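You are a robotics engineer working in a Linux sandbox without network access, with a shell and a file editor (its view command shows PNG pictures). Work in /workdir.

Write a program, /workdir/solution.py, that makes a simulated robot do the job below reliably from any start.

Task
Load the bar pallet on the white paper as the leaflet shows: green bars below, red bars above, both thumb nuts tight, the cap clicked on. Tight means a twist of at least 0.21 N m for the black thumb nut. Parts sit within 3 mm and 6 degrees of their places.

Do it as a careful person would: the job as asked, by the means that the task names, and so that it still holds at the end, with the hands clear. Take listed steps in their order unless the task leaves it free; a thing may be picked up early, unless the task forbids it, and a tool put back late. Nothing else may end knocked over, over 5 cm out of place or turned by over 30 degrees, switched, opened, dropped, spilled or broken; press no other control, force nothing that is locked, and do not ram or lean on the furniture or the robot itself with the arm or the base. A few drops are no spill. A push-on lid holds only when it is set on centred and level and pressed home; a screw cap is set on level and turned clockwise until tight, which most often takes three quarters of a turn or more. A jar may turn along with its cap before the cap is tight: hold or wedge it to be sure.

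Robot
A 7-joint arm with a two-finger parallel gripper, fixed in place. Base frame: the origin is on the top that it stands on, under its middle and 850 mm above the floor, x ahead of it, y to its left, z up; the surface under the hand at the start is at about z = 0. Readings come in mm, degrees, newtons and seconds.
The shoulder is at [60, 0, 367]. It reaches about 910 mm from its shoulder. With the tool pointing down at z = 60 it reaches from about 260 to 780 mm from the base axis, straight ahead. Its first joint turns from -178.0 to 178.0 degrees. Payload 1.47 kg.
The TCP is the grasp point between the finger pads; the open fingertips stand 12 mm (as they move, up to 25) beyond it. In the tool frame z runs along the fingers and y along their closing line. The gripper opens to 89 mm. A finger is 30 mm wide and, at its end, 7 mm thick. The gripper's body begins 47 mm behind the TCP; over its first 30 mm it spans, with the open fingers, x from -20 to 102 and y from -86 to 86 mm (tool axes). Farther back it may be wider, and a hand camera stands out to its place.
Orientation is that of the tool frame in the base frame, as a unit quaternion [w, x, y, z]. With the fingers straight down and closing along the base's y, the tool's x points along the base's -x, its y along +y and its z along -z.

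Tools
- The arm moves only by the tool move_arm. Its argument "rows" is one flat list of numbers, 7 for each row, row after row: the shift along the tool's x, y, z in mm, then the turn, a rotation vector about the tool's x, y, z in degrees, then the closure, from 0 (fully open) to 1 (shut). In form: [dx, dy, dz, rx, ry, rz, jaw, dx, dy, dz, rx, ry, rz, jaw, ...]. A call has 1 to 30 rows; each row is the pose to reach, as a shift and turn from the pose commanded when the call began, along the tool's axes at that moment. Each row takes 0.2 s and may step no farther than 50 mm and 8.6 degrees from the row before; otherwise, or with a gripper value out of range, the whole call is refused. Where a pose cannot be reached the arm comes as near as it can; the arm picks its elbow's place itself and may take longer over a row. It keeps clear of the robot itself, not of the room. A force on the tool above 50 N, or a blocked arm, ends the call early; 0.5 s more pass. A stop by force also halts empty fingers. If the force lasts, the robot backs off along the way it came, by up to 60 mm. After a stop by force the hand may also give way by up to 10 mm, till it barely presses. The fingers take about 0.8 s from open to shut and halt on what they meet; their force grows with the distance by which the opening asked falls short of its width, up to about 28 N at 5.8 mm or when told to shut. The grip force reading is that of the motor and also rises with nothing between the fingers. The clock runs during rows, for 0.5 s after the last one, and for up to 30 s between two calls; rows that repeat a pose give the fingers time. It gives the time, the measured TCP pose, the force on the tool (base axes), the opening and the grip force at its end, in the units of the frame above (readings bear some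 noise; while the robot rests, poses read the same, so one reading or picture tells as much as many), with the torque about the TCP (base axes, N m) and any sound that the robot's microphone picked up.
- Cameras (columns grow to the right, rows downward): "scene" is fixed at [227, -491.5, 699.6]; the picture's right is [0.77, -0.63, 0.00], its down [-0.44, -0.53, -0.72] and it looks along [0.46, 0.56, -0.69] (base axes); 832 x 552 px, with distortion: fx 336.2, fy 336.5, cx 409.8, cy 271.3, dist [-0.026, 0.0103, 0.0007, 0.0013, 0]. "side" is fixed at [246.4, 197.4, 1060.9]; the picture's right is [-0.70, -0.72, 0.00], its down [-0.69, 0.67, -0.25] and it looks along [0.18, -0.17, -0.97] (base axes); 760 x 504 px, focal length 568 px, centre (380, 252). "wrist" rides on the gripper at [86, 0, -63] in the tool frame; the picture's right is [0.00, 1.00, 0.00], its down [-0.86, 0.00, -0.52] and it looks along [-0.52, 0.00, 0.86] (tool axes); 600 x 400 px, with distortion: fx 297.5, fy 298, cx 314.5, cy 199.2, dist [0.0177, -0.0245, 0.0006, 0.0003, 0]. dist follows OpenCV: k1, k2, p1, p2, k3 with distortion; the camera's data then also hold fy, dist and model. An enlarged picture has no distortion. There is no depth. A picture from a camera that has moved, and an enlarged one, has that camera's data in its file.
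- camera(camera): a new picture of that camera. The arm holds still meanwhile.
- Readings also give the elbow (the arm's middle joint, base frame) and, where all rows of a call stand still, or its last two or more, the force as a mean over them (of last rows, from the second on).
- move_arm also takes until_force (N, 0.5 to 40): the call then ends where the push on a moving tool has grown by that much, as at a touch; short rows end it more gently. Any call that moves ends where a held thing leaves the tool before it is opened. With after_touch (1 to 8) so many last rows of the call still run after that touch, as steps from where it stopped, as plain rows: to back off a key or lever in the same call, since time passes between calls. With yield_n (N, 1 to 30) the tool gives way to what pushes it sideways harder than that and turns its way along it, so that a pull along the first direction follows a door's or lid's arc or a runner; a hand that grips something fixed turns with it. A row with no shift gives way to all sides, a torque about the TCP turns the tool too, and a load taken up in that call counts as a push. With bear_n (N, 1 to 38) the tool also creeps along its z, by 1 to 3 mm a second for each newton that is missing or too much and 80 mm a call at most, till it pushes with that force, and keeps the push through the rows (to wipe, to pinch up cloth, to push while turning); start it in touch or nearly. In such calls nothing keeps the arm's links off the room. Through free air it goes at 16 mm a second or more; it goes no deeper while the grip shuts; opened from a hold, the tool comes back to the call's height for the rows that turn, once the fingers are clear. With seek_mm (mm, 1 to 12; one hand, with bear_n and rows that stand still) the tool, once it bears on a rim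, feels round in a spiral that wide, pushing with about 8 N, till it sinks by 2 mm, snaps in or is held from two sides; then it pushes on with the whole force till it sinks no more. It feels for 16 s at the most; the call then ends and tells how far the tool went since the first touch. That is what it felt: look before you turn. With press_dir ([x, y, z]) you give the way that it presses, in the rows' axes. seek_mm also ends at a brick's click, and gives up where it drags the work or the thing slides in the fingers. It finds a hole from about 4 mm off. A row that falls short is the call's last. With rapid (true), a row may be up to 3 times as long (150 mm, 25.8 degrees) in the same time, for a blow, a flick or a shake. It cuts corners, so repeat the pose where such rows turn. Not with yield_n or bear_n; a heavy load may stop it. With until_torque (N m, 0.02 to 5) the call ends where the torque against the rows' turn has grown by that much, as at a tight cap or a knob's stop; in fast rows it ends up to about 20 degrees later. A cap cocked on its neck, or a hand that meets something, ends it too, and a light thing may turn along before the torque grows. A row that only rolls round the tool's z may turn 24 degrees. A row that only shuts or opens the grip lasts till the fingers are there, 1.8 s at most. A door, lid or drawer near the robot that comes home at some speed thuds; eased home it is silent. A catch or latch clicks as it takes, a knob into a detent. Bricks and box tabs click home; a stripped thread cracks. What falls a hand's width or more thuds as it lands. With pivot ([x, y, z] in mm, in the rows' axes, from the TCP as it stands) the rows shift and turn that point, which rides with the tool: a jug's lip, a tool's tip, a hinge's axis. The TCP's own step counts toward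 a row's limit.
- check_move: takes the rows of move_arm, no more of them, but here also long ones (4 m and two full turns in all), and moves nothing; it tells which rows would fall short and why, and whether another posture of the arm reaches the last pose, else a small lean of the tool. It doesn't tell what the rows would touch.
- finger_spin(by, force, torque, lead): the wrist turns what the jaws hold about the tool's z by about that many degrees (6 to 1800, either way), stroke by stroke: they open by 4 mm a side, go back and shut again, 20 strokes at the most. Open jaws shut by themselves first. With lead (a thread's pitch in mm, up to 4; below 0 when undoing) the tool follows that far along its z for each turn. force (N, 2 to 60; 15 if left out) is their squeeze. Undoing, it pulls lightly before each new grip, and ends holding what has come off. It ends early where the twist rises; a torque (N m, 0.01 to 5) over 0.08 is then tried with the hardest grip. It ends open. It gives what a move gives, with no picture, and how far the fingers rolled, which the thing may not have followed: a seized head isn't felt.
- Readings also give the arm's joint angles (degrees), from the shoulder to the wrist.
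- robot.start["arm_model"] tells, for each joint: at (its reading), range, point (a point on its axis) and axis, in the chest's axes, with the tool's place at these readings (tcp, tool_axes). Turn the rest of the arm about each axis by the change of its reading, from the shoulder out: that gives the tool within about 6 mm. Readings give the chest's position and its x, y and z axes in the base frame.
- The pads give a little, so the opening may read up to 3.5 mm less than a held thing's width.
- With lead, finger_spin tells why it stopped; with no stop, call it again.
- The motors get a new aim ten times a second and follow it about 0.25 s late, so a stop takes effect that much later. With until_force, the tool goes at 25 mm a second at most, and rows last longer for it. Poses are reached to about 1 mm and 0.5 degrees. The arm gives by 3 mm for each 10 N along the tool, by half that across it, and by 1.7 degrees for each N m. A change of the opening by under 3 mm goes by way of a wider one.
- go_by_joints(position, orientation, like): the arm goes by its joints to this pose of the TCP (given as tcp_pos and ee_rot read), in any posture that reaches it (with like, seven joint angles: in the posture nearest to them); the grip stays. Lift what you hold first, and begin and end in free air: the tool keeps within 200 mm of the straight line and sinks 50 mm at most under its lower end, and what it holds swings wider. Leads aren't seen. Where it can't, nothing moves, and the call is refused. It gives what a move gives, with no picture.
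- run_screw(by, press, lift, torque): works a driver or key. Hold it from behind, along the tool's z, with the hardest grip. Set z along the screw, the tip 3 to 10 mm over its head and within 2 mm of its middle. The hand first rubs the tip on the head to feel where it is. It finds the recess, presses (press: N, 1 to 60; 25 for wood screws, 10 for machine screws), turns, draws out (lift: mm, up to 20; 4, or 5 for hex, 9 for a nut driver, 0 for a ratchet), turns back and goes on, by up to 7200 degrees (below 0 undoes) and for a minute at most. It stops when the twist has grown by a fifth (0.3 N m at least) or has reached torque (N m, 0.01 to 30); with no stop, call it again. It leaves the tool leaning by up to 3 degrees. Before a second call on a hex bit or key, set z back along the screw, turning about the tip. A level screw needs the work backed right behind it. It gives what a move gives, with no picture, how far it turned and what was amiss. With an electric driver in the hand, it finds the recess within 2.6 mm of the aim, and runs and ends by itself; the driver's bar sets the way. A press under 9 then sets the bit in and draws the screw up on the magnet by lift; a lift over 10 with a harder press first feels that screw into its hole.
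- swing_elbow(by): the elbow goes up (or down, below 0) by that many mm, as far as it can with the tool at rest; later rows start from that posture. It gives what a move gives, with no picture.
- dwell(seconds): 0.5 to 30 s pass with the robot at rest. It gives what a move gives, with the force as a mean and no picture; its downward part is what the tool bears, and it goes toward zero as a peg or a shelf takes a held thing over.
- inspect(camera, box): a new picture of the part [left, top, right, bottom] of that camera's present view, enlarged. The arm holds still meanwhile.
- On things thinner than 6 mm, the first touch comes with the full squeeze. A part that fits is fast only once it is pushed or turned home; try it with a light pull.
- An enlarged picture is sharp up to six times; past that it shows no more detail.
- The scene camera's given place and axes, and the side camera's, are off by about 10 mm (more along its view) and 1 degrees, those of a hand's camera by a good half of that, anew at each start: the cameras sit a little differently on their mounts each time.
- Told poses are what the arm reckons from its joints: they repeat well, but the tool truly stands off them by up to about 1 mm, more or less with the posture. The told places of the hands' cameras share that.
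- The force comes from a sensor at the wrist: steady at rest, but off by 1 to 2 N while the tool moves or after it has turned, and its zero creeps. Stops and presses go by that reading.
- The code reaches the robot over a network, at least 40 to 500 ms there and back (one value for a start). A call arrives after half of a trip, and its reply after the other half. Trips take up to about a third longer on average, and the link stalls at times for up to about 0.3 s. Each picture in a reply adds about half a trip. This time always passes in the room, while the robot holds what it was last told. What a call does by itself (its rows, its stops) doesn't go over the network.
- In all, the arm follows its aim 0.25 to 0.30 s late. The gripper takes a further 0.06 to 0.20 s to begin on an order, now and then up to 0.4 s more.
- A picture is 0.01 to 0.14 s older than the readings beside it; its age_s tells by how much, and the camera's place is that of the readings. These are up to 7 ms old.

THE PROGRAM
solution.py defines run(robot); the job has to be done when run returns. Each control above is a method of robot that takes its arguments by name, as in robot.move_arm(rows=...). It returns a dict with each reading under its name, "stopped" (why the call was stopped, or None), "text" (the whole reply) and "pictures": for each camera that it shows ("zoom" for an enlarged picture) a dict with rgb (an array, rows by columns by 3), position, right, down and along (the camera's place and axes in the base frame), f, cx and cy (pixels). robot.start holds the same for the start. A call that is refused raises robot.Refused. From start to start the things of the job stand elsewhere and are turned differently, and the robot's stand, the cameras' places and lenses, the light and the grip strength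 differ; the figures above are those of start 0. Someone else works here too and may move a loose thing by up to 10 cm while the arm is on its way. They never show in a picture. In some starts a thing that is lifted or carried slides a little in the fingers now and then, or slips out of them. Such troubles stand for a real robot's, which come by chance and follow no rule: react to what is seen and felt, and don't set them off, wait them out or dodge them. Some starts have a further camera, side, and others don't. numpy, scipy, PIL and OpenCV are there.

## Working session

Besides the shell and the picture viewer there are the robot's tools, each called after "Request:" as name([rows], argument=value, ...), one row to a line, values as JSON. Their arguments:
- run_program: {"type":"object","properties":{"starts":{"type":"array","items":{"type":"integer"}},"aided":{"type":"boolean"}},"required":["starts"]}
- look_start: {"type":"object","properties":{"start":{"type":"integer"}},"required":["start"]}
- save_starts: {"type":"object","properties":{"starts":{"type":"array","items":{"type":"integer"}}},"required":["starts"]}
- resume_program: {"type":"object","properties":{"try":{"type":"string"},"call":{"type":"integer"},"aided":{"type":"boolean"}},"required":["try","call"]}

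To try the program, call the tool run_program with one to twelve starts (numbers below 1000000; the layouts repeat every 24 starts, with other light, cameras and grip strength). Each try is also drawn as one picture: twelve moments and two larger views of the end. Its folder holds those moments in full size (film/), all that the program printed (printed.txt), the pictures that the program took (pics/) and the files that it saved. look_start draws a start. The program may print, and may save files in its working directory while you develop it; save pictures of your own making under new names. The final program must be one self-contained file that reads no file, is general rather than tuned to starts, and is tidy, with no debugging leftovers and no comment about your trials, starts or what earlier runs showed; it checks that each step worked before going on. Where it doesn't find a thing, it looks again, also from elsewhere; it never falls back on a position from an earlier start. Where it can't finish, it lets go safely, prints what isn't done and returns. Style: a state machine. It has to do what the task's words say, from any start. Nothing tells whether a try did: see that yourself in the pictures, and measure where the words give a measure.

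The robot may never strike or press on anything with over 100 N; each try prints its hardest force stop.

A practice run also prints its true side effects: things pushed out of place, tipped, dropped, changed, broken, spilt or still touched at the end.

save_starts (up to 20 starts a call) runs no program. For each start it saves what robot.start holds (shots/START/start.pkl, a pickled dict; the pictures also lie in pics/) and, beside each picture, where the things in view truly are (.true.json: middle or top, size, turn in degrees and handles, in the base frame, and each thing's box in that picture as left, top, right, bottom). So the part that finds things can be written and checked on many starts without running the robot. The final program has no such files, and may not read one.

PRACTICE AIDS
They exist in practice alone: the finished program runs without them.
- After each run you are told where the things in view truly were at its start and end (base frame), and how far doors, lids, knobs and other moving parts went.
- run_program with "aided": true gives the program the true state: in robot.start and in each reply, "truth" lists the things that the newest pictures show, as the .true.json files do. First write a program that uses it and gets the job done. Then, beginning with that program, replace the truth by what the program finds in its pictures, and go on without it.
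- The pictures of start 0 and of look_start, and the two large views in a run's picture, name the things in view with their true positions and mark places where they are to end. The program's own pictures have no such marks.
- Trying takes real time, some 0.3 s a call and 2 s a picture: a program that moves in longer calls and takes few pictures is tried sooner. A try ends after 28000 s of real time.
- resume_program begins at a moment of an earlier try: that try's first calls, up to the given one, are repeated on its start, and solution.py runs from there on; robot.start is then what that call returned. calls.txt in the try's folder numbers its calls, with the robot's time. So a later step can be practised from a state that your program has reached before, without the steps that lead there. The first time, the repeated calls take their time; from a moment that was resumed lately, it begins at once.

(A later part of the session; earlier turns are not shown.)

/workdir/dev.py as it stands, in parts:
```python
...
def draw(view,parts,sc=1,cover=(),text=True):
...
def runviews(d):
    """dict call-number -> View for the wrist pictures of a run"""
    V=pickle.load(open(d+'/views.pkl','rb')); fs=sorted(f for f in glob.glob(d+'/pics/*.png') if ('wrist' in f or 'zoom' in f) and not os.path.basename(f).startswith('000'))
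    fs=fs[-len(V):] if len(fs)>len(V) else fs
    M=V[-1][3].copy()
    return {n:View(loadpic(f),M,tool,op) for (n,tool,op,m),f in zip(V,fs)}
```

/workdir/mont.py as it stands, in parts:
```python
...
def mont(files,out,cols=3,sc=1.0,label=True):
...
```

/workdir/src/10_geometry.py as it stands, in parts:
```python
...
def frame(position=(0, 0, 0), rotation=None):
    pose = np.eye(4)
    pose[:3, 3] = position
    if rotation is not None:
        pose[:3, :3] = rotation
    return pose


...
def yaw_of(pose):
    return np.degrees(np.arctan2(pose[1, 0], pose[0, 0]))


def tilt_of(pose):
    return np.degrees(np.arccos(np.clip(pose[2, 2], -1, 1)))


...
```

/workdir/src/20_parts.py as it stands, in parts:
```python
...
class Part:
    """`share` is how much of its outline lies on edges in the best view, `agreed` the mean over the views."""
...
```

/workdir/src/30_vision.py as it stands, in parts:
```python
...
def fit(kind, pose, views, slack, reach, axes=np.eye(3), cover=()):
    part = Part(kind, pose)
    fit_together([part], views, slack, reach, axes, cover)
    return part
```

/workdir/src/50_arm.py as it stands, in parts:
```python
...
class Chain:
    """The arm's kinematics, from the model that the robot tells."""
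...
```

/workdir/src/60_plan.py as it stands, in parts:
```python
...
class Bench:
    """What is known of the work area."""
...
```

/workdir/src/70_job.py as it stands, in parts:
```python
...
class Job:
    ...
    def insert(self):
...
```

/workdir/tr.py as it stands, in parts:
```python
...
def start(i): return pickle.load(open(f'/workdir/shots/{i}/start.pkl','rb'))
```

```bash
cd /workdir && sed -n 1,45p runs/011_start2/log.txt | cut -c1-170; echo ....; grep -n "pallet\|held\|on pin\|^[A-Z]" runs/011_start2/log.txt | sed -n 20,260p | grep -v "^[0-9]*:\(PICK\|APPROACH\|INSERT\|CHOOSE\|CHECK\)" | cut -c1-100 | awk 'NR<110'
```

```text
SURVEY 
   #1 camera {'camera': 'scene'}
   #2 camera {'camera': 'side'}
   #3 3s move_a [518.5 129.9 380.5] F [ 0.5  0.1 -0.1] o 88.9    
   #4 5s move_a [383.6  64.3 380.1] F [ 0.3 -0.3 -0.2] o 88.9    
   #5 6s go_by_ [383.8  63.9 379.7] F [-0.4  0.  -0.4] o 88.9  [ -98   49  130  130  -34   90 -121]  
   #6 9s go_by_ [383.6  64.7 380.6] F [-0.2 -0.7 -0.8] o 88.9  [ -34  -33   37  131   16   81 -165]  
   #7 10s go_by_ [383.2  64.  379.7] F [-0.7 -0.8 -0.4] o 88.9  [ -22  -31   27  133   12   78 -147]  
   #8 12s go_by_ [383.9  64.7 380. ] F [-1.6 -1.3 -0.2] o 88.9  [ 12 -29   0 135   0  74 -90]  
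   #10 camera {'camera': 'wrist'}
   #11 inspect {'camera': 'wrist', 'box': [311, 52, 413, 120]}
   #12 inspect {'camera': 'wrist', 'box': [482, 17, 584, 85]}
   #13 20s go_by_ [383.1  64.2 379.8] F [-2.1 -1.6 -0.2] o 88.9  [ 10 -29   0 136   0  74  89]  
   #15 camera {'camera': 'wrist'}
   #16 inspect {'camera': 'wrist', 'box': [240, 210, 342, 278]}
   #17 inspect {'camera': 'wrist', 'box': [216, 47, 318, 115]}
   #18 inspect {'camera': 'wrist', 'box': [80, 142, 182, 210]}
   #19 inspect {'camera': 'wrist', 'box': [188, 260, 290, 328]}
   #20 27s go_by_ [219.5 346.5 379.8] F [-2.2 -1.9 -0.5] o 88.9  [ 67 -18  -2 127   0  72  90]  
   #22 camera {'camera': 'wrist'}
   #23 31s go_by_ [219.9 345.5 209.4] F [-2.2 -2.  -0.8] o 88.9  [ 65  -6   0 145   0  41  90]  
   #25 camera {'camera': 'wrist'}
   #26 37s go_by_ [220.2 345.1 209.7] F [-0.3 -0.7 -0.4] o 88.9  [ 71  -6  -6 145  -1  41 -89]  
   #28 camera {'camera': 'wrist'}
   #29 inspect {'camera': 'wrist', 'box': [326, 204, 428, 272]}
   #30 41s go_by_ [220.3 345.7 379.6] F [-0.3 -1.1 -0.6] o 88.9  [ 64 -19   1 127   0  71 -90]  
   #32 camera {'camera': 'wrist'}
   #33 inspect {'camera': 'wrist', 'box': [211, 332, 313, 400]}
  mount [-4.0, 1.9, 8.2, -0.4, 0.5, -0.3] pallet ('[217.5 352.5  -1.3] y90.1 t0.1', np.float64(0.91))
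    red [509.1  37.2  11. ] y-87.8 t0.7 1.0 0.97
    cap [451.4 498.1  15.8] y1.0 t4.0 1.0 0.76
    red [346.5  10.2  14.8] y-177.9 t0.4 0.9 0.78
    green [214.2  59.9  14.3] y-180.0 t0.4 0.95 0.76
    red [312.4 130.   14.3] y-75.5 t0.1 0.99 0.81
    strap [517.2 245.6  18.8] y89.3 t0.4 0.95 0.89
    red [345.5 538.   11.3] y90.0 t1.2 1.0 0.94
    green [352.  243.7  11.2] y11.5 t0.3 0.99 0.9
    red [ 395.6 -130.2   10.3] y-159.4 t0.3 1.0 0.95
    green [214.4   9.9  14.7] y178.1 t0.5 0.83 0.6
    pallet [217.5 352.5  -1.3] y90.1 t0.1 0.91 0.89
    green [214.  160.1  14.5] y-179.2 t1.0 0.89 0.78
    divider [520.8 496.2  19. ] y89.2 t0.3 0.99 0.84
    green [214.5 -39.7  14.8] y-178.5 t0.8 0.73 0.65
CHOOSE 
  target green [352.  243.7  11.2] y11.5 t0.3 0.99 tool [365.8 246.4  36.6] y11.5 t0.3 cpu 0.1
....
100:  pallet True [217.8 352.7  -1.1] y90.2 t0.1 0.88
101:  on pin -0.2
115:ALIGN green
120:  held [35.9 -0.6 27.2 -0.  -8.2  0. ] 1.0
121:  pallet True [217.  352.2  -1.1] y90.2 t0.1 0.85
133:  pallet True [215.3 353.   -1.1] y89.5 t0.1 0.89
134:  on pin 3.3
149:ALIGN green
154:  held [-35.1  -0.1  30.9   0.    8.   -0.2] 0.86
155:  pallet True [215.7 353.5  -1.1] y89.5 t0.1 0.86
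164:  pallet True [216.  353.5  -1.1] y89.5 t0.1 0.85
165:  on pin -0.2
179:ALIGN green
185:  held [34.8 -0.2 27.  -0.  -8.2 -0. ] 0.86
186:  pallet True [216.2 353.6  -1.1] y89.5 t0.1 0.88
195:  pallet True [216.3 353.3  -1.1] y89.5 t0.1 0.87
196:  on pin 2.9
211:ALIGN divider
215:  held [ 0.  -1.1 19.6  0.1  0.3 -0.1] 0.72
216:  pallet True [215.3 353.3  -1.1] y89.3 t0.1 0.95
228:  pallet True [216.5 355.5  -1.1] y89.5 t0.1 0.88
229:  on pin 0.5
244:ALIGN red
249:  held [-14.2  -0.1  25.8   0.    0.   -0. ] 0.87
250:  pallet True [217.4 355.5  -1. ] y89.4 t0.1 0.86
259:  pallet True [217.6 356.2  -1.1] y89.6 t0.1 0.87
260:  on pin 0.1
274:ALIGN red
279:  held [14.5 -0.2 24.9 -0.  -0.2 -0.2] 0.86
280:  pallet True [217.4 356.2  -1.1] y89.6 t0.1 0.84
289:  pallet True [217.5 356.   -1.1] y89.6 t0.1 0.88
290:  on pin -0.4
303:ALIGN red
308:  held [14.9  0.1 25.   0.  -0.1 -0. ] 0.75
309:  pallet True [217.4 356.   -1.1] y89.6 t0.1 0.92
318:  pallet True [217.4 355.9  -1.1] y89.6 t0.1 0.9
319:  on pin 0.1
332:ALIGN red
336:  held [-13.8  -0.2  25.7  -0.   -0.   -0.1] 0.86
337:  pallet True [217.6 355.8  -1.1] y89.5 t0.1 0.86
346:  pallet True [217.3 355.8  -1.1] y89.6 t0.1 0.84
347:  on pin -0.2
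361:ALIGN red
366:  held [13.7  0.2 26.5 -0.   0.   0. ] 0.77
367:  pallet True [217.6 355.5  -1.1] y89.6 t0.1 0.9
372:   #265 435s move_a [206.7 437.7  83.4] F [-0.3 -0.2  0.8] o 24.8 {'bear_n': 9, 'seek_mm': 4, 'p
379:  pallet True [217.3 355.7  -1.1] y89.6 t0.1 0.88
380:  on pin 0.1
395:ALIGN strap
399:  held [-0.1 -0.6 19.8  0.   0.  -0.1] 0.99
400:  pallet True [215.6 308.8  -1.1] y89.0 t0.1 0.55
401:ALIGN strap
405:  held [ 0.  -1.  19.6  0.   0.  -0.1] 0.98
406:  pallet True [216.1 269.2  -1.1] y89.7 t0.1 0.6
407:ALIGN strap
411:  held [ 0.5 -0.6 19.8  0.1 -0.  -0.1] 0.99
412:  pallet True [216.2 232.2  -1.1] y89.7 t0.1 0.75
413:ALIGN strap
417:  held [ 0.1 -0.8 19.6  0.1 -0.  -0.1] 0.92
418:  pallet False [216.2 232.2  -1.1] y89.7 t0.1 0.75
422:  pallet False [216.2 232.2  -1.1] y89.7 t0.1 0.75
423:ALIGN strap
428:  held [-0.  -0.8 19.8  0.1 -0.1 -0.1] 0.92
429:  pallet True [218.  185.9  -1.1] y90.8 t0.1 0.65
430:ALIGN strap
434:  held [-0.2 -0.9 19.7  0.1 -0.1 -0.1] 0.94
435:  pallet True [213.5 186.1  -1.1] y87.4 t0.1 0.6
436:ALIGN strap
439:  held [-0.3 -0.7 19.7  0.  -0.  -0. ] 0.94
440:  pallet True [196.6 147.8  -1.1] y88.7 t0.1 0.53
441:ALIGN strap
442:SET_DOWN strap
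446:  held [-0.1 -0.1 19.8  0.  -0.1 -0.1] 0.91
447:SET_DOWN strap
450:  held [-0.1 -0.8 19.7  0.  -0.  -0.1] 0.89
451:SET_DOWN strap
454:  held [ 0.3  0.1 19.7 -0.   0.  -0.1] 0.92
455:SET_DOWN strap
458:  held [ 0.6 -0.8 19.4  0.  -0.1  0. ] 0.87
459:SET_DOWN strap
462:  held [ 0.3  0.1 19.8  0.  -0.  -0. ] 0.9
463:SET_DOWN strap
466:  held [ 0.1 -0.8 19.8  0.  -0.  -0. ] 0.9
467:SET_DOWN strap
470:  held [ 0.6  0.  19.6 -0.   0.  -0.1] 0.92
471:SET_DOWN strap
474:  held [ 0.4 -0.8 19.8  0.   0.   0. ] 0.88
475:SET_DOWN strap
478:  held [ 0.1  0.  19.8  0.   0.  -0. ] 0.89
479:SET_DOWN strap
480:   #343 546s go_by_ [384.1  72.5 381.1] F [0.  0.  0.2] o 0.0  [ 12 -29   0 135   0  74 -86] STO
482:  held [ 0.1  0.  19.8  0.   0.  -0. ] 0.33
484:SET_DOWN strap
487:SURVEY strap
507:  mount [-4.0, 1.9, 8.2, -0.4, 0.5, -0.3] pallet ('[ 521.4 -442.2    0.1] y-1.9 t0.0', np.float6
510:    pallet [217.4 354.1  -0.4] y89.7 t0.1 0.58 0.56
511:    pallet [ 521.4 -442.2    0.1] y-1.9 t0.0 0.9 0.51
525:ALIGN strap
530:SET_DOWN strap
534:  held [-0.4 -0.7 21.2  0.1  0.  -0.1] 0.9
535:SET_DOWN strap
538:  held [ 0.1  0.2 25.8  0.   0.1 -0.1] 0.94
539:SET_DOWN strap
542:  held [-0.5 -0.8 25.9  0.   0.1 -0.1] 0.93
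543:FINISH strap
544:SET_DOWN strap
547:  held [ 0.   0.  25.7 -0.   0.  -0.1] 0.94
```

```bash
cd /workdir && cat dev.py tr.py mont.py; sed -n 385,423p runs/011_start2/log.txt | cut -c1-170; ls runs/011_start2/pics | tail -60 | tr '\n' ' '
```

```text
import glob,json,pickle,sys,os,time
import numpy as np, cv2
from mont import mont
from tr import things,start
for _f in sorted(glob.glob('/workdir/src/*.py')): exec(compile(open(_f).read(),_f,'exec'))
np.set_printoptions(suppress=True,precision=2,linewidth=170)
def loadpic(f):
    p=json.load(open(f.replace('.png','.json'))); p['rgb']=cv2.imread(f)[...,::-1]; return p
def draw(view,parts,sc=1,cover=(),text=True):
    im=cv2.resize(np.clip(view.rgb,0,255).astype(np.uint8)[...,::-1].copy(),None,fx=sc,fy=sc,interpolation=cv2.INTER_CUBIC)
    H=view.heights(cover)
    for part in parts:
        pts,px,n,c=outline(SHAPE[part.kind],part.pose,view,H)
        if len(px)==0: continue
        o,cl=find_edges(view,px,n,c,2.0)
        for p,nn,oo,k in zip(px,n,o,cl):
            q=((p+.5)*sc-.5); cv2.circle(im,(int(round(q[0])),int(round(q[1]))),0 if sc<1.5 else 1,(255,255,0) if abs(oo)<1.0 and k>.2 else (255,0,255),-1)
        if text:
            q=px.min(0)*sc; cv2.putText(im,'%s%d'%(part.kind[0],part.share*100),(int(q[0]),int(q[1])+8),0,.4,(0,255,255),1)
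    return im
KN={'green':'green anodised bar','red':'red anodised bar','nut':'black thumb nut','cap':'blue cap','strap':'white strap','divider':'yellow divider','pallet':'bar pallet'}
def truth(i,kind):
    T=things(i%24); r=[np.array(t['centre']) for t in T if t['name']==KN[kind]]
    if kind=='pallet' and not r:
        d=[t for t in T if t['name']=='yellow divider'][0]; r=[carry(flat(*d['centre'][:2],0,d['yaw']),[163,-295,0])]
    return r
def runviews(d):
    """dict call-number -> View for the wrist pictures of a run"""
    V=pickle.load(open(d+'/views.pkl','rb')); fs=sorted(f for f in glob.glob(d+'/pics/*.png') if ('wrist' in f or 'zoom' in f) and not os.path.basename(f).startswith('000'))
    fs=fs[-len(V):] if len(fs)>len(V) else fs
    M=V[-1][3].copy()
    return {n:View(loadpic(f),M,tool,op) for (n,tool,op,m),f in zip(V,fs)}
import json,pickle,glob
def things(i):
    th={}
    for f in glob.glob(f'/workdir/shots/{i}/pics/*.true.json'):
        for t in json.load(open(f))['things']:
            th[(t['name'],tuple(t.get('centre',t.get('top',[]))))]=t
    return [t for k,t in sorted(th.items())]
def start(i): return pickle.load(open(f'/workdir/shots/{i}/start.pkl','rb'))
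import cv2,sys,numpy as np
def mont(files,out,cols=3,sc=1.0,label=True):
    ims=[]
    for f in files:
        im=cv2.imread(f) if isinstance(f,str) else f
        im=cv2.resize(im,None,fx=sc,fy=sc,interpolation=cv2.INTER_AREA if sc<1 else cv2.INTER_CUBIC)
        if label and isinstance(f,str): cv2.putText(im,f.split('/')[-1][:14],(3,14),0,0.45,(0,255,255),1)
        ims.append(im)
    h=max(i.shape[0] for i in ims); w=max(i.shape[1] for i in ims)
    ims=[cv2.copyMakeBorder(im,0,h-im.shape[0],0,w-im.shape[1],0) for im in ims]
    while len(ims)%cols: ims.append(np.zeros_like(ims[0]))
    cv2.imwrite(out,np.vstack([np.hstack(ims[r:r+cols]) for r in range(0,len(ims),cols)]))
if __name__=='__main__':
    mont(sys.argv[4:],sys.argv[1],int(sys.argv[2]),float(sys.argv[3]))
   #273 446s go_by_ [424.9 192.1 199.8] F [0.4 0.2 0. ] o 64.4  [ 35   1  -7 139   0  40 -61]  
   #274 447s go_by_ [516.2 245.6 165. ] F [0.6 0.3 0.3] o 64.4  [ 29  22   0 117   0  41 -61]  
   #276 camera {'camera': 'wrist'}
  target strap [516.7 246.1  18.8] y89.2 t0.0 1.0 tool [516.7 246.1  37.9] y89.2 t0.0 cpu 0.2
PICK strap
   #277 450s move_a [516.9 246.   79.8] F [0.7 0.3 0.3] o 64.4    
   #279 453s move_a [516.7 245.8  38. ] F [0.1 0.2 0.1] o 64.4 {'until_force': 7}   
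   #280 455s move_a [516.  246.5  38.3] F [ 0.1  0.2 -0.1] o 50.0    
   #281 456s move_a [515.9 245.9  68.1] F [-0.1 -0.1 -0.9] o 50.0    
   #282 458s move_a [516.9 246.3 165.7] F [-0.1  0.4 -1.3] o 50.0    
ALIGN strap
   #283 460s go_by_ [218.  355.  151.7] F [ 0.2  0.3 -1.2] o 50.0  [ 64   4   2 146  -1  30 -23]  
   #284 462s move_a [217.2 356.2 131.2] F [-0.1  0.1 -0.8] o 50.0    
   #286 camera {'camera': 'wrist'}
  held [-0.1 -0.6 19.8  0.   0.  -0.1] 0.99
  pallet True [215.6 308.8  -1.1] y89.0 t0.1 0.55
ALIGN strap
   #287 464s go_by_ [216.3 308.8 152.5] F [-0.2  0.1 -0.8] o 50.0  [ 62  -3   1 154   0  29 -25]  
   #288 465s move_a [216.4 308.8 131.9] F [ 0.   0.  -0.6] o 50.0    
   #290 camera {'camera': 'wrist'}
  held [ 0.  -1.  19.6  0.   0.  -0.1] 0.98
  pallet True [216.1 269.2  -1.1] y89.7 t0.1 0.6
ALIGN strap
   #291 468s go_by_ [216.6 268.9 151.6] F [ 0.   0.2 -1.2] o 50.0  [ 60  -9   0 161   0  28 -29]  
   #292 469s move_a [216.7 269.3 132.2] F [-0.2  0.5 -1.1] o 50.0    
   #294 camera {'camera': 'wrist'}
  held [ 0.5 -0.6 19.8  0.1 -0.  -0.1] 0.99
  pallet True [216.2 232.2  -1.1] y89.7 t0.1 0.75
ALIGN strap
   #295 472s go_by_ [216.9 231.6 152.2] F [-0.1  0.2 -1.2] o 50.0  [ 58 -15  -2 167  -2  28 -33]  
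   #296 472s move_a [217.1 231.5 131.9] F [-0.2 -0.1 -1. ] o 50.0    
   #298 camera {'camera': 'wrist'}
  held [ 0.1 -0.8 19.6  0.1 -0.  -0.1] 0.92
  pallet False [216.2 232.2  -1.1] y89.7 t0.1 0.75
   #299 475s go_by_ [218.9 287.8 256.5] F [ 0.6  0.5 -1.1] o 50.0  [ 62 -22  -1 151   0  51 -61]  
   #300 477s go_by_ [219.9 346.3 379.8] F [ 1.4  1.1 -1. ] o 50.0  [ 64 -18   1 127   0  72 -90]  
   #302 camera {'camera': 'wrist'}
  pallet False [216.2 232.2  -1.1] y89.7 t0.1 0.75
ALIGN strap
346_wrist.json 346_wrist.png 350_wrist.json 350_wrist.png 353_wrist.json 353_wrist.png 358_wrist.json 358_wrist.png 361_wrist.json 361_wrist.png 364_wrist.json 364_wrist.png 367_wrist.json 367_wrist.png 370_wrist.json 370_wrist.png 374_wrist.json 374_wrist.png 377_wrist.json 377_wrist.png 380_wrist.json 380_wrist.png 383_wrist.json 383_wrist.png 386_wrist.json 386_wrist.png 394_wrist.json 394_wrist.png 395_zoom.json 395_zoom.png 398_wrist.json 398_wrist.png 399_zoom.json 399_zoom.png 400_zoom.json 400_zoom.png 403_wrist.json 403_wrist.png 406_wrist.json 406_wrist.png 409_wrist.json 409_wrist.png 410_zoom.json 410_zoom.png 411_zoom.json 411_zoom.png 415_wrist.json 415_wrist.png 416_zoom.json 416_zoom.png 420_wrist.json 420_wrist.png 435_wrist.json 435_wrist.png 438_wrist.json 438_wrist.png 441_wrist.json 441_wrist.png 444_wrist.json 444_wrist.png 
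```

```bash
cd /workdir && cat > ex/v1.py <<'E'
import sys; sys.path.insert(0,'/workdir')
from dev import *
def bench_of(d,n):
    S=pickle.load(open(f'{d}/state{n}.pkl','rb')); b=Bench(Chain(start(int(d.split('start')[1])%24)))
    for k,v in S['bench'].items():
        if k=='loose': b.loose=[Part(a,p) for a,p,s in v]
        elif k=='pallet': b.pallet=Part(v[0],v[1])
        else: setattr(b,k,v)
    return b
if __name__=='__main__':
    ims=[]
    for d,n,st in (('runs/011_start2',286,271),('runs/011_start2',302,271)):
        V=runviews(d); b=bench_of(d,st); v=V[n]
        strap=Part('strap',v.tool@frame((0,-.6,19.8),np.diag([1,-1,-1.])))
        cover=b.cover()+[strap.corners]
        p=fit('pallet',b.pallet.pose,[v],(6,6,.1,.05,.05,3),5,cover=cover); print(p.middle,p.share)
        ims.append(draw(v,[p],1.5,cover))
    mont(ims,'tmp/a.png',2)
E
python3 ex/v1.py; grep -n "ALIGN strap" -A7 runs/011_start13/log.txt | head -24 | cut -c1-150;  grep -n "ALIGN strap" -A200 runs/011_start4/log.txt | cut -c1-250 | head -130
```

```text
[216.69 355.75  -1.1 ] 0.45
[217.34 355.75  -1.1 ] 0.0
396:ALIGN strap
397-   #278 423s go_by_ [217.1 448.8 151.6] F [ 0.   0.2 -1. ] o 50.0  [ 69  17   2 127  -1  36 -20]  
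398-   #279 424s move_a [216.3 449.5 132.6] F [-0.1  0.2 -0.9] o 50.0    
399-   #281 camera {'camera': 'wrist'}
400-  held [-0.3  0.3 20.   0.  -0.3 -0.1] 1.0
401-  pallet True [216.4 403.1  -0.4] y90.8 t0.1 0.7
402:ALIGN strap
403-   #282 427s go_by_ [216.3 403.8 153. ] F [ 0.   0.5 -0.9] o 50.0  [ 66  11   2 136  -1  33 -21]  
404-   #283 428s move_a [215.6 403.5 132.4] F [ 0.   0.3 -0.8] o 50.0    
405-   #285 camera {'camera': 'wrist'}
406-  held [-0.4  0.2 20.   0.1 -0.4 -0.2] 1.0
407-  pallet True [217.1 363.8  -0.4] y91.1 t0.1 0.75
408:ALIGN strap
409-   #286 430s go_by_ [217.1 364.3 152.9] F [-0.8 -0.1 -1.1] o 50.0  [ 64   5   2 144   0  30 -24]  
410-   #287 431s move_a [216.8 365.2 132.7] F [ 0.3  0.3 -0.6] o 50.0    
411-   #289 camera {'camera': 'wrist'}
412-  held [-0.5  0.2 20.2  0.1 -0.4 -0.2] 1.0
413-  pallet True [218.  322.5  -0.4] y91.2 t0.1 0.75
414:ALIGN strap
415-   #290 433s go_by_ [217.5 322.7 152.8] F [-0.2  0.2 -1.1] o 50.0  [ 62  -1   2 152   0  29 -27]  
416-   #291 434s move_a [217.9 322.9 133. ] F [ 0.   0.3 -0.8] o 50.0    
417-   #293 camera {'camera': 'wrist'}
418-  held [-0.4  0.4 19.7  0.1 -0.4 -0.2] 0.92
419-  pallet True [219.1 281.3  -0.4] y91.3 t0.1 0.6
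398:ALIGN strap
399-   #285 458s go_by_ [218.9 453.9 150.5] F [-0.1  0.  -0.9] o 50.0  [ 70  18   1 126  -1  36 -19]  
400-   #286 459s move_a [218.7 454.  131. ] F [ 0.2 -0.1 -0.9] o 50.0    
401-   #288 camera {'camera': 'wrist'}
402-  held [-0.5 -0.4 19.2  0.1 -0.3  0.2] 0.99
403-  pallet True [218.2 453.9  -0.6] y89.7 t0.0 0.75
404-  pin 2 goal [218.5 454.3  92.7] y89.9 t0.3
405-INSERT strap
406-   #289 462s move_a [218.8 454.3 119.8] F [-0.5 -0.3 -1.2] o 50.0    
407-   #290 464s move_a [218.8 455.2  93. ] F [0.2 0.1 0.6] o 50.0 {'until_force': 7}  STOP stopped in row 7: the force on the tool changed by as much as was asked; the commanded pose now lies on the ro 
408-CHECK strap
409-   #291 465s move_a [218.5 454.7  93. ] F [ 0.4 -0.1  0. ] o 57.6    
410-   #292 467s move_a [218.2 454.3 164.8] F [ 0.1 -0.1 -0.7] o 57.6    
411-   #294 camera {'camera': 'wrist'}
412-  pallet True [218.2 453.1  -0.6] y90.1 t0.0 0.71
413-  on pin 0.4
414-CHOOSE strap
415-  target nut [392.7 577.5  16. ] y-0.2 t0.8 0.97 tool [393.  577.5  39.5] y14.8 t0.8 cpu 0.1
416-APPROACH nut
417-   #295 471s go_by_ [299.2 511.  199.3] F [1.2 0.  0. ] o 57.6  [ 65  26   0 104   0  50  45]  
418-   #296 472s go_by_ [394.8 578.  164.9] F [1.  0.3 0.5] o 57.6  [60 50 -1 70  1 61 44]  
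419-   #298 camera {'camera': 'wrist'}
420-   #299 inspect {'camera': 'wrist', 'box': [250, 92, 386, 183]}
421-  target nut [404.3 581.   11.1] y0.0 t0.3 0.89 tool [404.2 580.9  34.7] y15.0 t0.3 cpu 0.5
422-PICK nut
423-   #300 476s move_a [403.6 580.4 165. ] F [1.3 0.  0.1] o 44.8    
424-   #301 477s move_a [403.9 580.7  76.8] F [1.3 0.1 0.3] o 44.8    
425-   #303 480s move_a [404.3 581.4  34.9] F [0.2 0.2 0. ] o 44.8 {'until_force': 7}   
426-   #304 482s move_a [404.3 581.4  35. ] F [ 0.2  0.  -0.1] o 0.0    
427-   #305 483s move_a [404.3 581.4  34.9] F [ 0.1 -0.1  0. ] o 44.4    
428-   #306 485s move_a [404.  580.5 165.5] F [0.  0.2 0. ] o 44.4    
429-APPROACH nut
430-   #307 486s go_by_ [404.  580.4 165.1] F [ 0.2 -0.1 -0.1] o 44.4  [60 51 -1 68  0 61 44]  
431-   #309 camera {'camera': 'wrist'}
432-   #310 inspect {'camera': 'wrist', 'box': [251, 107, 385, 196]}
433-CHOOSE nut
434-  target nut [376.3 432.1  10.1] y-0.0 t0.0 1.0 tool [376.3 432.1  33.7] y-75.0 t0.0 cpu 0.3
435-APPROACH nut
436-   #311 490s go_by_ [299.5 509.8 200.5] F [ 0.3  0.  -0.6] o 44.4  [ 63  26   2 104  -1  50  45]  
437-   #312 493s go_by_ [343.2 417.5 199.6] F [-0.5  0.1 -0.3] o 44.4  [ 56  16   0 119   0  45 129]  
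438-   #313 494s go_by_ [376.9 432.5 165.3] F [-1.   0.3 -0.2] o 44.4  [ 55  25  -1 112   1  43 128]  
439-   #315 camera {'camera': 'wrist'}
440-   #316 inspect {'camera': 'wrist', 'box': [254, 101, 389, 190]}
441-  target nut [374.2 427.1  11.2] y0.0 t0.2 0.9 tool [374.1 427.2  34.8] y-75.0 t0.2 cpu 0.5
442-PICK nut
443-   #317 497s move_a [374.  428.1  77.4] F [-0.8  0.2  0. ] o 44.4    
444-   #319 500s move_a [374.3 427.6  34.6] F [0.  0.  0.1] o 44.4 {'until_force': 7}   
445-   #320 501s move_a [374.2 427.5  34.7] F [-0.1  0.2  0.1] o 31.6    
446-   #321 502s move_a [374.3 427.3  65. ] F [ 0.   0.1 -0.5] o 31.6    
447-   #322 504s move_a [373.7 427.4 165.1] F [ 0.  -0.2 -0.3] o 31.6    
448-ALIGN nut
449-   #323 506s go_by_ [344.3 414.3 200.3] F [ 0.1 -0.1 -0.6] o 31.6  [ 55  16   0 119   0  45 128]  
450-   #324 509s go_by_ [204.8 534.9 173.5] F [ 0.4 -0.3 -0.5] o 31.6  [ 75  27   0 108   0  45   0]  
451-   #325 510s move_a [204.3 535.5 153.7] F [ 0.3 -0.3 -0.3] o 31.6    
452-   #327 camera {'camera': 'wrist'}
453-   #328 inspect {'camera': 'wrist', 'box': [212, 202, 432, 348]}
454-  held (array([ 2.4, -0.9, 25.2]), [-0.002, 0.0, -1.0]) 0.96
455-  pallet True [218.4 454.8  -0.6] y90.1 t0.0 0.91
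456-  pin 4 goal [204.4 534.2 110.6] y74.9 t0.1
457-INSERT nut
458-   #329 513s move_a [204.4 533.5 129.8] F [-0.1 -0.4 -0.5] o 31.6    
459-   #330 514s move_a [204.2 534.4 126.7] F [0.3 0.7 1.4] o 31.6 {'until_force': 4}  STOP stopped in row 5: the force on the tool changed by as much as was asked; the commanded pose now lies on the ro 
460-TIGHTEN nut
461-   #331 543s finger [204.  536.7 123.3] F [0.7 0.1 0.3] o 47.6 {'by': 300, 'force': 15, 'torque': 0.32, 'lead': 1.5}   {'fingers rolled': 300.0, 'strokes': 3}
462-   #332 547s move_a [204.1 536.6 142.9] F [0.1 0.  0. ] o 44.4    
463-   #334 camera {'camera': 'wrist'}
464-  pallet True [218.6 454.7  -0.6] y90.1 t0.0 0.96
465-   #335 inspect {'camera': 'wrist', 'box': [211, 165, 430, 312]}
466-  on pin 10.7
467-   #336 551s move_a [204.4 536.6 117.3] F [-0.1 -0.1  0.3] o 44.4 {'until_force': 7}   
468-   #337 617s finger [205.4 535.4 111.3] F [-0.9  0.3 -0.1] o 47.6 {'by': 1300, 'force': 15, 'torque': 0.32, 'lead': 1.5}   {'fingers rolled': 1090.0, 'strokes': 7}
469-   #338 620s move_a [205.8 535.5 116.1] F [-1.7  0.2 -0.3] o 44.8    {'out of reach, approached as far as the arm can': "row 4 (row 4: the arm would meet the robot's body; short by 1.0 mm and 5.0 degrees)"}
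470-   #340 camera {'camera': 'wrist'}
471-  pallet True [220.2 452.8  -0.6] y89.9 t0.0 0.86
472-   #341 inspect {'camera': 'wrist', 'box': [190, 188, 444, 358]}
473-  on pin 4.6
474-   #342 623s move_a [204.9 535.8 115.8] F [ 0.2 -0.1 -0.4] o 44.8 {'until_force': 7}   {'out of reach, approached as far as the arm can': 'row 1 (row 1: joint 7 at its end (1 is at the shoulder); short by 0.0 mm and 7.0 degrees)'}
475-   #343 643s finger [205.9 534.8 115.8] F [0.4 0.  0.2] o 30.8 {'by': 1300, 'force': 15, 'torque': 0.32, 'lead': 1.5}  STOP the arm has no room for the strokes {'fingers rolled': 0.0, 'strokes': 3}
476-   #344 644s move_a [205.9 534.8 115.7] F [ 0.5  0.  -0.2] o 44.8    {'out of reach, approached as far as the arm can': 'row 1 (row 1: joint 7 at its end (1 is at the shoulder); short by 1.0 mm and 8.0 degrees)'}
477-   #346 camera {'camera': 'wrist'}
478-  pallet True [220.  452.8  -0.6] y90.0 t0.0 0.86
479-   #347 inspect {'camera': 'wrist', 'box': [192, 187, 444, 355]}
480-  on pin 4.6
481-   #348 647s move_a [205.9 534.8 115.8] F [ 0.1  0.1 -0.1] o 44.8 {'until_force': 7}   {'out of reach, approached as far as the arm can': 'row 1 (row 1: joint 7 at its end (1 is at the shoulder); short by 0.0 mm and 7.0 degrees)'}
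482-   #349 665s finger [206.  534.8 115.7] F [-0.2  0.1 -0.1] o 30.8 {'by': 1300, 'force': 15, 'torque': 0.32, 'lead': 1.5}  STOP the arm has no room for the strokes {'fingers rolled': 0.0, 'strokes': 3}
483-   #350 667s move_a [206.  534.8 115.6] F [-0.2  0.3 -0.3] o 44.8    {'out of reach, approached as far as the arm can': 'row 1 (row 1: joint 7 at its end (1 is at the shoulder); short by 1.0 mm and 8.0 degrees)'}
484-   #352 camera {'camera': 'wrist'}
485-  pallet True [220.  452.7  -0.6] y90.0 t0.0 0.86
486-   #353 inspect {'camera': 'wrist', 'box': [192, 187, 444, 355]}
487-  on pin 4.5
488-   #354 669s move_a [206.  534.8 115.6] F [ 0.   0.  -0.1] o 44.8 {'until_force': 7}   {'out of reach, approached as far as the arm can': 'row 1 (row 1: joint 7 at its end (1 is at the shoulder); short by 0.0 mm and 7.0 degrees)'}
489-   #355 691s finger [206.  534.8 115.5] F [-0.1  0.2  0.4] o 30.8 {'by': 1300, 'force': 15, 'torque': 0.32, 'lead': 1.5}  STOP the arm has no room for the strokes {'fingers rolled': 0.0, 'strokes': 3}
490-   #356 693s move_a [206.  534.8 115.4] F [-0.1  0.4  0.2] o 44.8    {'out of reach, approached as far as the arm can': 'row 1 (row 1: joint 7 at its end (1 is at the shoulder); short by 1.0 mm and 8.0 degrees)'}
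491-   #358 camera {'camera': 'wrist'}
492-  pallet True [220.1 452.7  -0.6] y90.0 t0.0 0.85
493-   #359 inspect {'camera': 'wrist', 'box': [192, 187, 444, 355]}
494-  on pin 4.5
495-   #360 696s move_a [206.  534.8 115.4] F [0.1 0.  0. ] o 44.8 {'until_force': 7}   {'out of reach, approached as far as the arm can': 'row 1 (row 1: joint 7 at its end (1 is at the shoulder); short by 0.0 mm and 7.0 degrees)'}
496-   #361 719s finger [206.  534.8 115.4] F [-0.3 -0.2  0. ] o 30.8 {'by': 1300, 'force': 15, 'torque': 0.32, 'lead': 1.5}  STOP the arm has no room for the strokes {'fingers rolled': 0.0, 'strokes': 3}
497-   #362 720s move_a [206.  534.8 115.3] F [-0.2 -0.2  0. ] o 44.8    {'out of reach, approached as far as the arm can': 'row 1 (row 1: joint 7 at its end (1 is at the shoulder); short by 1.0 mm and 8.0 degrees)'}
498-   #364 camera {'camera': 'wrist'}
499-  pallet True [220.3 452.8  -0.6] y90.0 t0.0 0.87
500-   #365 inspect {'camera': 'wrist', 'box': [192, 187, 444, 355]}
501-  on pin 4.5
502-   #366 723s move_a [206.  534.8 115.3] F [0.  0.  0.2] o 44.8 {'until_force': 7}   {'out of reach, approached as far as the arm can': 'row 1 (row 1: joint 7 at its end (1 is at the shoulder); short by 0.0 mm and 7.0 degrees)'}
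503-   #367 746s finger [205.9 535.  115. ] F [0.  0.3 0.1] o 30.8 {'by': 1300, 'force': 15, 'torque': 0.32, 'lead': 1.5}  STOP the arm has no room for the strokes {'fingers rolled': 0.0, 'strokes': 3}
504-   #368 747s move_a [206.  535.  114.9] F [0.  0.2 0. ] o 44.8    {'out of reach, approached as far as the arm can': 'row 1 (row 1: joint 7 at its end (1 is at the shoulder); short by 1.0 mm and 8.0 degrees)'}
505-   #370 camera {'camera': 'wrist'}
506-  pallet True [220.2 452.8  -0.6] y90.0 t0.0 0.87
507-   #371 inspect {'camera': 'wrist', 'box': [192, 187, 445, 356]}
508-  on pin 4.5
509-   #372 750s move_a [206. 535. 115.] F [0. 0. 0.] o 44.8 {'until_force': 7}   {'out of reach, approached as far as the arm can': 'row 1 (row 1: joint 7 at its end (1 is at the shoulder); short by 0.0 mm and 7.0 degrees)'}
510-FINISH nut
511-   #373 751s move_a [205.9 535.  115. ] F [-0.1  0.  -0.1] o 44.8    {'out of reach, approached as far as the arm can': "row 1 (row 1: the arm would meet the robot's body; short by 22.0 mm and 0.0 degrees)"}
```

View /workdir/tmp/a.png

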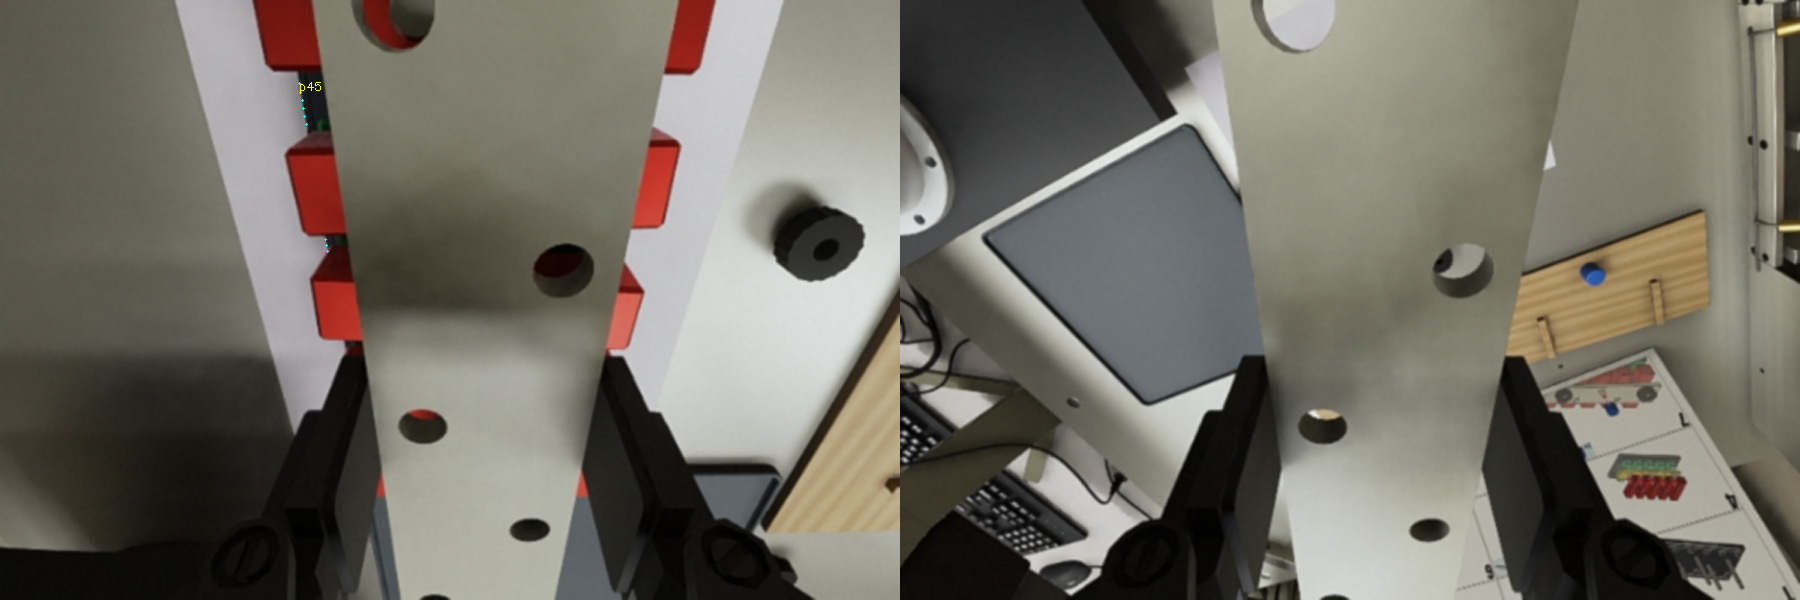

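```bash
cd /workdir && sed -n '329,345p' runs/011_start4/calls.txt | cut -c1-260; python3 - <<'E'
import pickle,numpy as np
exec(open('/workdir/dev.py').read())
for n,t,o,m in pickle.load(open('/workdir/runs/011_start4/views.pkl','rb')):
    if n>320: print(n,round(yaw_of(t),1),round(180-tilt_of(t),1))
E
grep -n "finger" runs/010_start0/log.txt | cut -c1-300; sed -n 1,12p runs/011_start13/log.txt >/dev/null; grep -c . runs/011_start13/log.txt; grep -n "STOP\|seek\|REFUSED\|on pin\|SET_DOWN\|SURVEY" runs/011_start13/log.txt runs/011_start4/log.txt | grep -v "changed by as much" | cut -c1-200 | head -70
```

```text
329 512.8 s move_arm
330 514.4 s move_arm
331 543.3 s finger_spin
332 547.2 s move_arm
333 548.4 s dwell
334 548.5 s camera
335 548.8 s inspect
336 550.8 s move_arm
337 617.2 s finger_spin
338 619.5 s move_arm
339 620.7 s dwell
340 620.8 s camera
341 621.1 s inspect
342 622.9 s move_arm
343 642.9 s finger_spin
344 644.4 s move_arm
345 645.5 s dwell
327 74.9 0.3
328 74.9 0.3
334 75.0 0.5
335 75.0 0.5
340 -141.2 0.1
341 -141.2 0.1
346 -141.6 0.3
347 -141.6 0.3
352 -141.6 0.3
353 -141.6 0.3
358 -141.6 0.3
359 -141.6 0.3
364 -141.5 0.2
365 -141.5 0.2
370 -141.5 0.1
371 -141.5 0.1
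468:   #328 632s finger [521.4 232.7 122.4] F [ 0.  -0.1  0.9] o 46.7 {'by': 1080, 'force': 15, 'torque': 0.3, 'lead': 1.5}   {'mean force': [-0.12, 0.07, 0.54], 'fingers rolled': 747.0, 'strokes': 6}
469:   #329 729s finger [522.9 233.6 122.5] F [-0.8  0.   1.4] o 0.0 {'by': 1080, 'force': 15, 'torque': 0.3, 'lead': 1.5}  STOP the grip shut on nothing {'mean force': [0.03, 0.08, 2.09], 'fingers rolled': 680.0, 'strokes': 8}
470:   #330 732s finger [523.3 233.7 122.6] F [-0.3  0.   1.1] o 0.0 {'by': 1080, 'force': 15, 'torque': 0.3, 'lead': 1.5}  STOP the jaws are shut, and hold nothing {'mean force': [-0.5, -0.02, 0.93], 'fingers rolled': 0.0, 'strokes': 0}
504:   #354 829s finger [406.  117.5 121.9] F [-0.2  0.3  0.6] o 47.7 {'by': 1080, 'force': 15, 'torque': 0.3, 'lead': 1.5}   {'mean force': [-0.21, 0.21, 0.66], 'fingers rolled': 870.0, 'strokes': 6}
505:   #355 892s finger [405.3 117.7 117.9] F [0.  0.2 0.6] o 47.7 {'by': 1080, 'force': 15, 'torque': 0.3, 'lead': 1.5}   {'mean force': [-0.18, 0.23, 0.62], 'fingers rolled': 900.0, 'strokes': 6}
506:   #356 950s finger [406.  117.6 115.2] F [0. 0. 0.] o 47.7 {'by': 1080, 'force': 15, 'torque': 0.3, 'lead': 1.5}  STOP the twist at the wrist rose to the torque asked for {'mean force': [0.05, 0.01, 0.14], 'fingers rolled': 568.0, 'strokes': 6}
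544
runs/011_start13/log.txt:1:SURVEY 
runs/011_start13/log.txt:69:  on pin -0.1
runs/011_start13/log.txt:99:  on pin -0.7
runs/011_start13/log.txt:104:   # 70 go_by_joints REFUSED it found no way there; nothing moved
runs/011_start13/log.txt:133:  on pin 1.2
runs/011_start13/log.txt:163:  on pin 3.6
runs/011_start13/log.txt:190:   #131 225s move_a [261.1 367.8  47.6] F [0.1 0.4 7. ] o 24.8 {'bear_n': 9, 'seek_mm': 2, 'press_dir': [-0.276079475272117, 0.0015729962933205787, 0.9611335229905019]}   
runs/011_start13/log.txt:198:  on pin -0.0
runs/011_start13/log.txt:229:  on pin 0.5
runs/011_start13/log.txt:257:  on pin 0.4
runs/011_start13/log.txt:287:  on pin -0.5
runs/011_start13/log.txt:317:  on pin 0.5
runs/011_start13/log.txt:346:  on pin 0.2
runs/011_start13/log.txt:373:   #260 399s move_a [200.3 531.7  82.3] F [-0.3 -0.3  0. ] o 24.8 {'bear_n': 9, 'seek_mm': 2, 'press_dir': [0.0008673144422159571, -0.0014583382663238208, 0.99999856050654
runs/011_start13/log.txt:381:  on pin -0.4
runs/011_start13/log.txt:478:SET_DOWN strap
runs/011_start13/log.txt:483:SET_DOWN strap
runs/011_start13/log.txt:487:SET_DOWN strap
runs/011_start13/log.txt:491:SET_DOWN strap
runs/011_start13/log.txt:495:SET_DOWN strap
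runs/011_start13/log.txt:499:SET_DOWN strap
runs/011_start13/log.txt:503:SET_DOWN strap
runs/011_start13/log.txt:507:SET_DOWN strap
runs/011_start13/log.txt:511:SET_DOWN strap
runs/011_start13/log.txt:515:SET_DOWN strap
runs/011_start13/log.txt:519:SET_DOWN strap
runs/011_start13/log.txt:523:SET_DOWN strap
runs/011_start13/log.txt:527:SET_DOWN strap
runs/011_start13/log.txt:531:SET_DOWN strap
runs/011_start13/log.txt:536:SET_DOWN strap
runs/011_start4/log.txt:1:SURVEY 
runs/011_start4/log.txt:67:  on pin 0.6
runs/011_start4/log.txt:90:   #63 104s move_a [203.3 452.2  49.6] F [ 0.4 -0.5 -1.9] o 24.8 {'bear_n': 9, 'seek_mm': 4, 'press_dir': [-0.0025166203354007673, 0.0006424849531504386, 0.9999966269118977]
runs/011_start4/log.txt:98:  on pin 0.6
runs/011_start4/log.txt:128:  on pin 1.0
runs/011_start4/log.txt:153:   #108 180s move_a [204.5 369.5  49.3] F [-0.3 -1.1  0.6] o 24.8 {'bear_n': 9, 'seek_mm': 2, 'press_dir': [-0.00023437518746975626, 0.00011289524088708558, 0.9999999661614
runs/011_start4/log.txt:161:  on pin -0.5
runs/011_start4/log.txt:186:   #132 220s move_a [199.5 532.2  49.7] F [-0.1 -0.7  0.2] o 24.8 {'bear_n': 9, 'seek_mm': 2, 'press_dir': [0.13917001362866716, -0.00015691325371605195, 0.9902684902009292
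runs/011_start4/log.txt:194:  on pin 1.0
runs/011_start4/log.txt:225:  on pin 1.4
runs/011_start4/log.txt:253:  on pin -0.1
runs/011_start4/log.txt:279:   #198 323s move_a [205.7 369.9  84. ] F [-0.4 -0.1  0.5] o 24.8 {'bear_n': 9, 'seek_mm': 2, 'press_dir': [-0.0002306537032177984, 0.0004753436931446076, 0.999999860423611
runs/011_start4/log.txt:287:  on pin -0.4
runs/011_start4/log.txt:316:  on pin 0.2
runs/011_start4/log.txt:348:  on pin 0.0
runs/011_start4/log.txt:375:   #267 432s move_a [212.7 535.2  81.1] F [-0.3 -0.9  1.1] o 24.8 {'bear_n': 9, 'seek_mm': 2, 'press_dir': [-0.27442591441351083, -0.0006334008519710511, 0.9616080367289309
runs/011_start4/log.txt:383:  on pin -0.4
runs/011_start4/log.txt:413:  on pin 0.4
runs/011_start4/log.txt:466:  on pin 10.7
runs/011_start4/log.txt:473:  on pin 4.6
runs/011_start4/log.txt:475:   #343 643s finger [205.9 534.8 115.8] F [0.4 0.  0.2] o 30.8 {'by': 1300, 'force': 15, 'torque': 0.32, 'lead': 1.5}  STOP the arm has no room for the strokes {'fingers ro
runs/011_start4/log.txt:480:  on pin 4.6
runs/011_start4/log.txt:482:   #349 665s finger [206.  534.8 115.7] F [-0.2  0.1 -0.1] o 30.8 {'by': 1300, 'force': 15, 'torque': 0.32, 'lead': 1.5}  STOP the arm has no room for the strokes {'fingers
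runs/011_start4/log.txt:487:  on pin 4.5
runs/011_start4/log.txt:489:   #355 691s finger [206.  534.8 115.5] F [-0.1  0.2  0.4] o 30.8 {'by': 1300, 'force': 15, 'torque': 0.32, 'lead': 1.5}  STOP the arm has no room for the strokes {'fingers
runs/011_start4/log.txt:494:  on pin 4.5
runs/011_start4/log.txt:496:   #361 719s finger [206.  534.8 115.4] F [-0.3 -0.2  0. ] o 30.8 {'by': 1300, 'force': 15, 'torque': 0.32, 'lead': 1.5}  STOP the arm has no room for the strokes {'fingers
runs/011_start4/log.txt:501:  on pin 4.5
runs/011_start4/log.txt:503:   #367 746s finger [205.9 535.  115. ] F [0.  0.3 0.1] o 30.8 {'by': 1300, 'force': 15, 'torque': 0.32, 'lead': 1.5}  STOP the arm has no room for the strokes {'fingers ro
runs/011_start4/log.txt:508:  on pin 4.5
```

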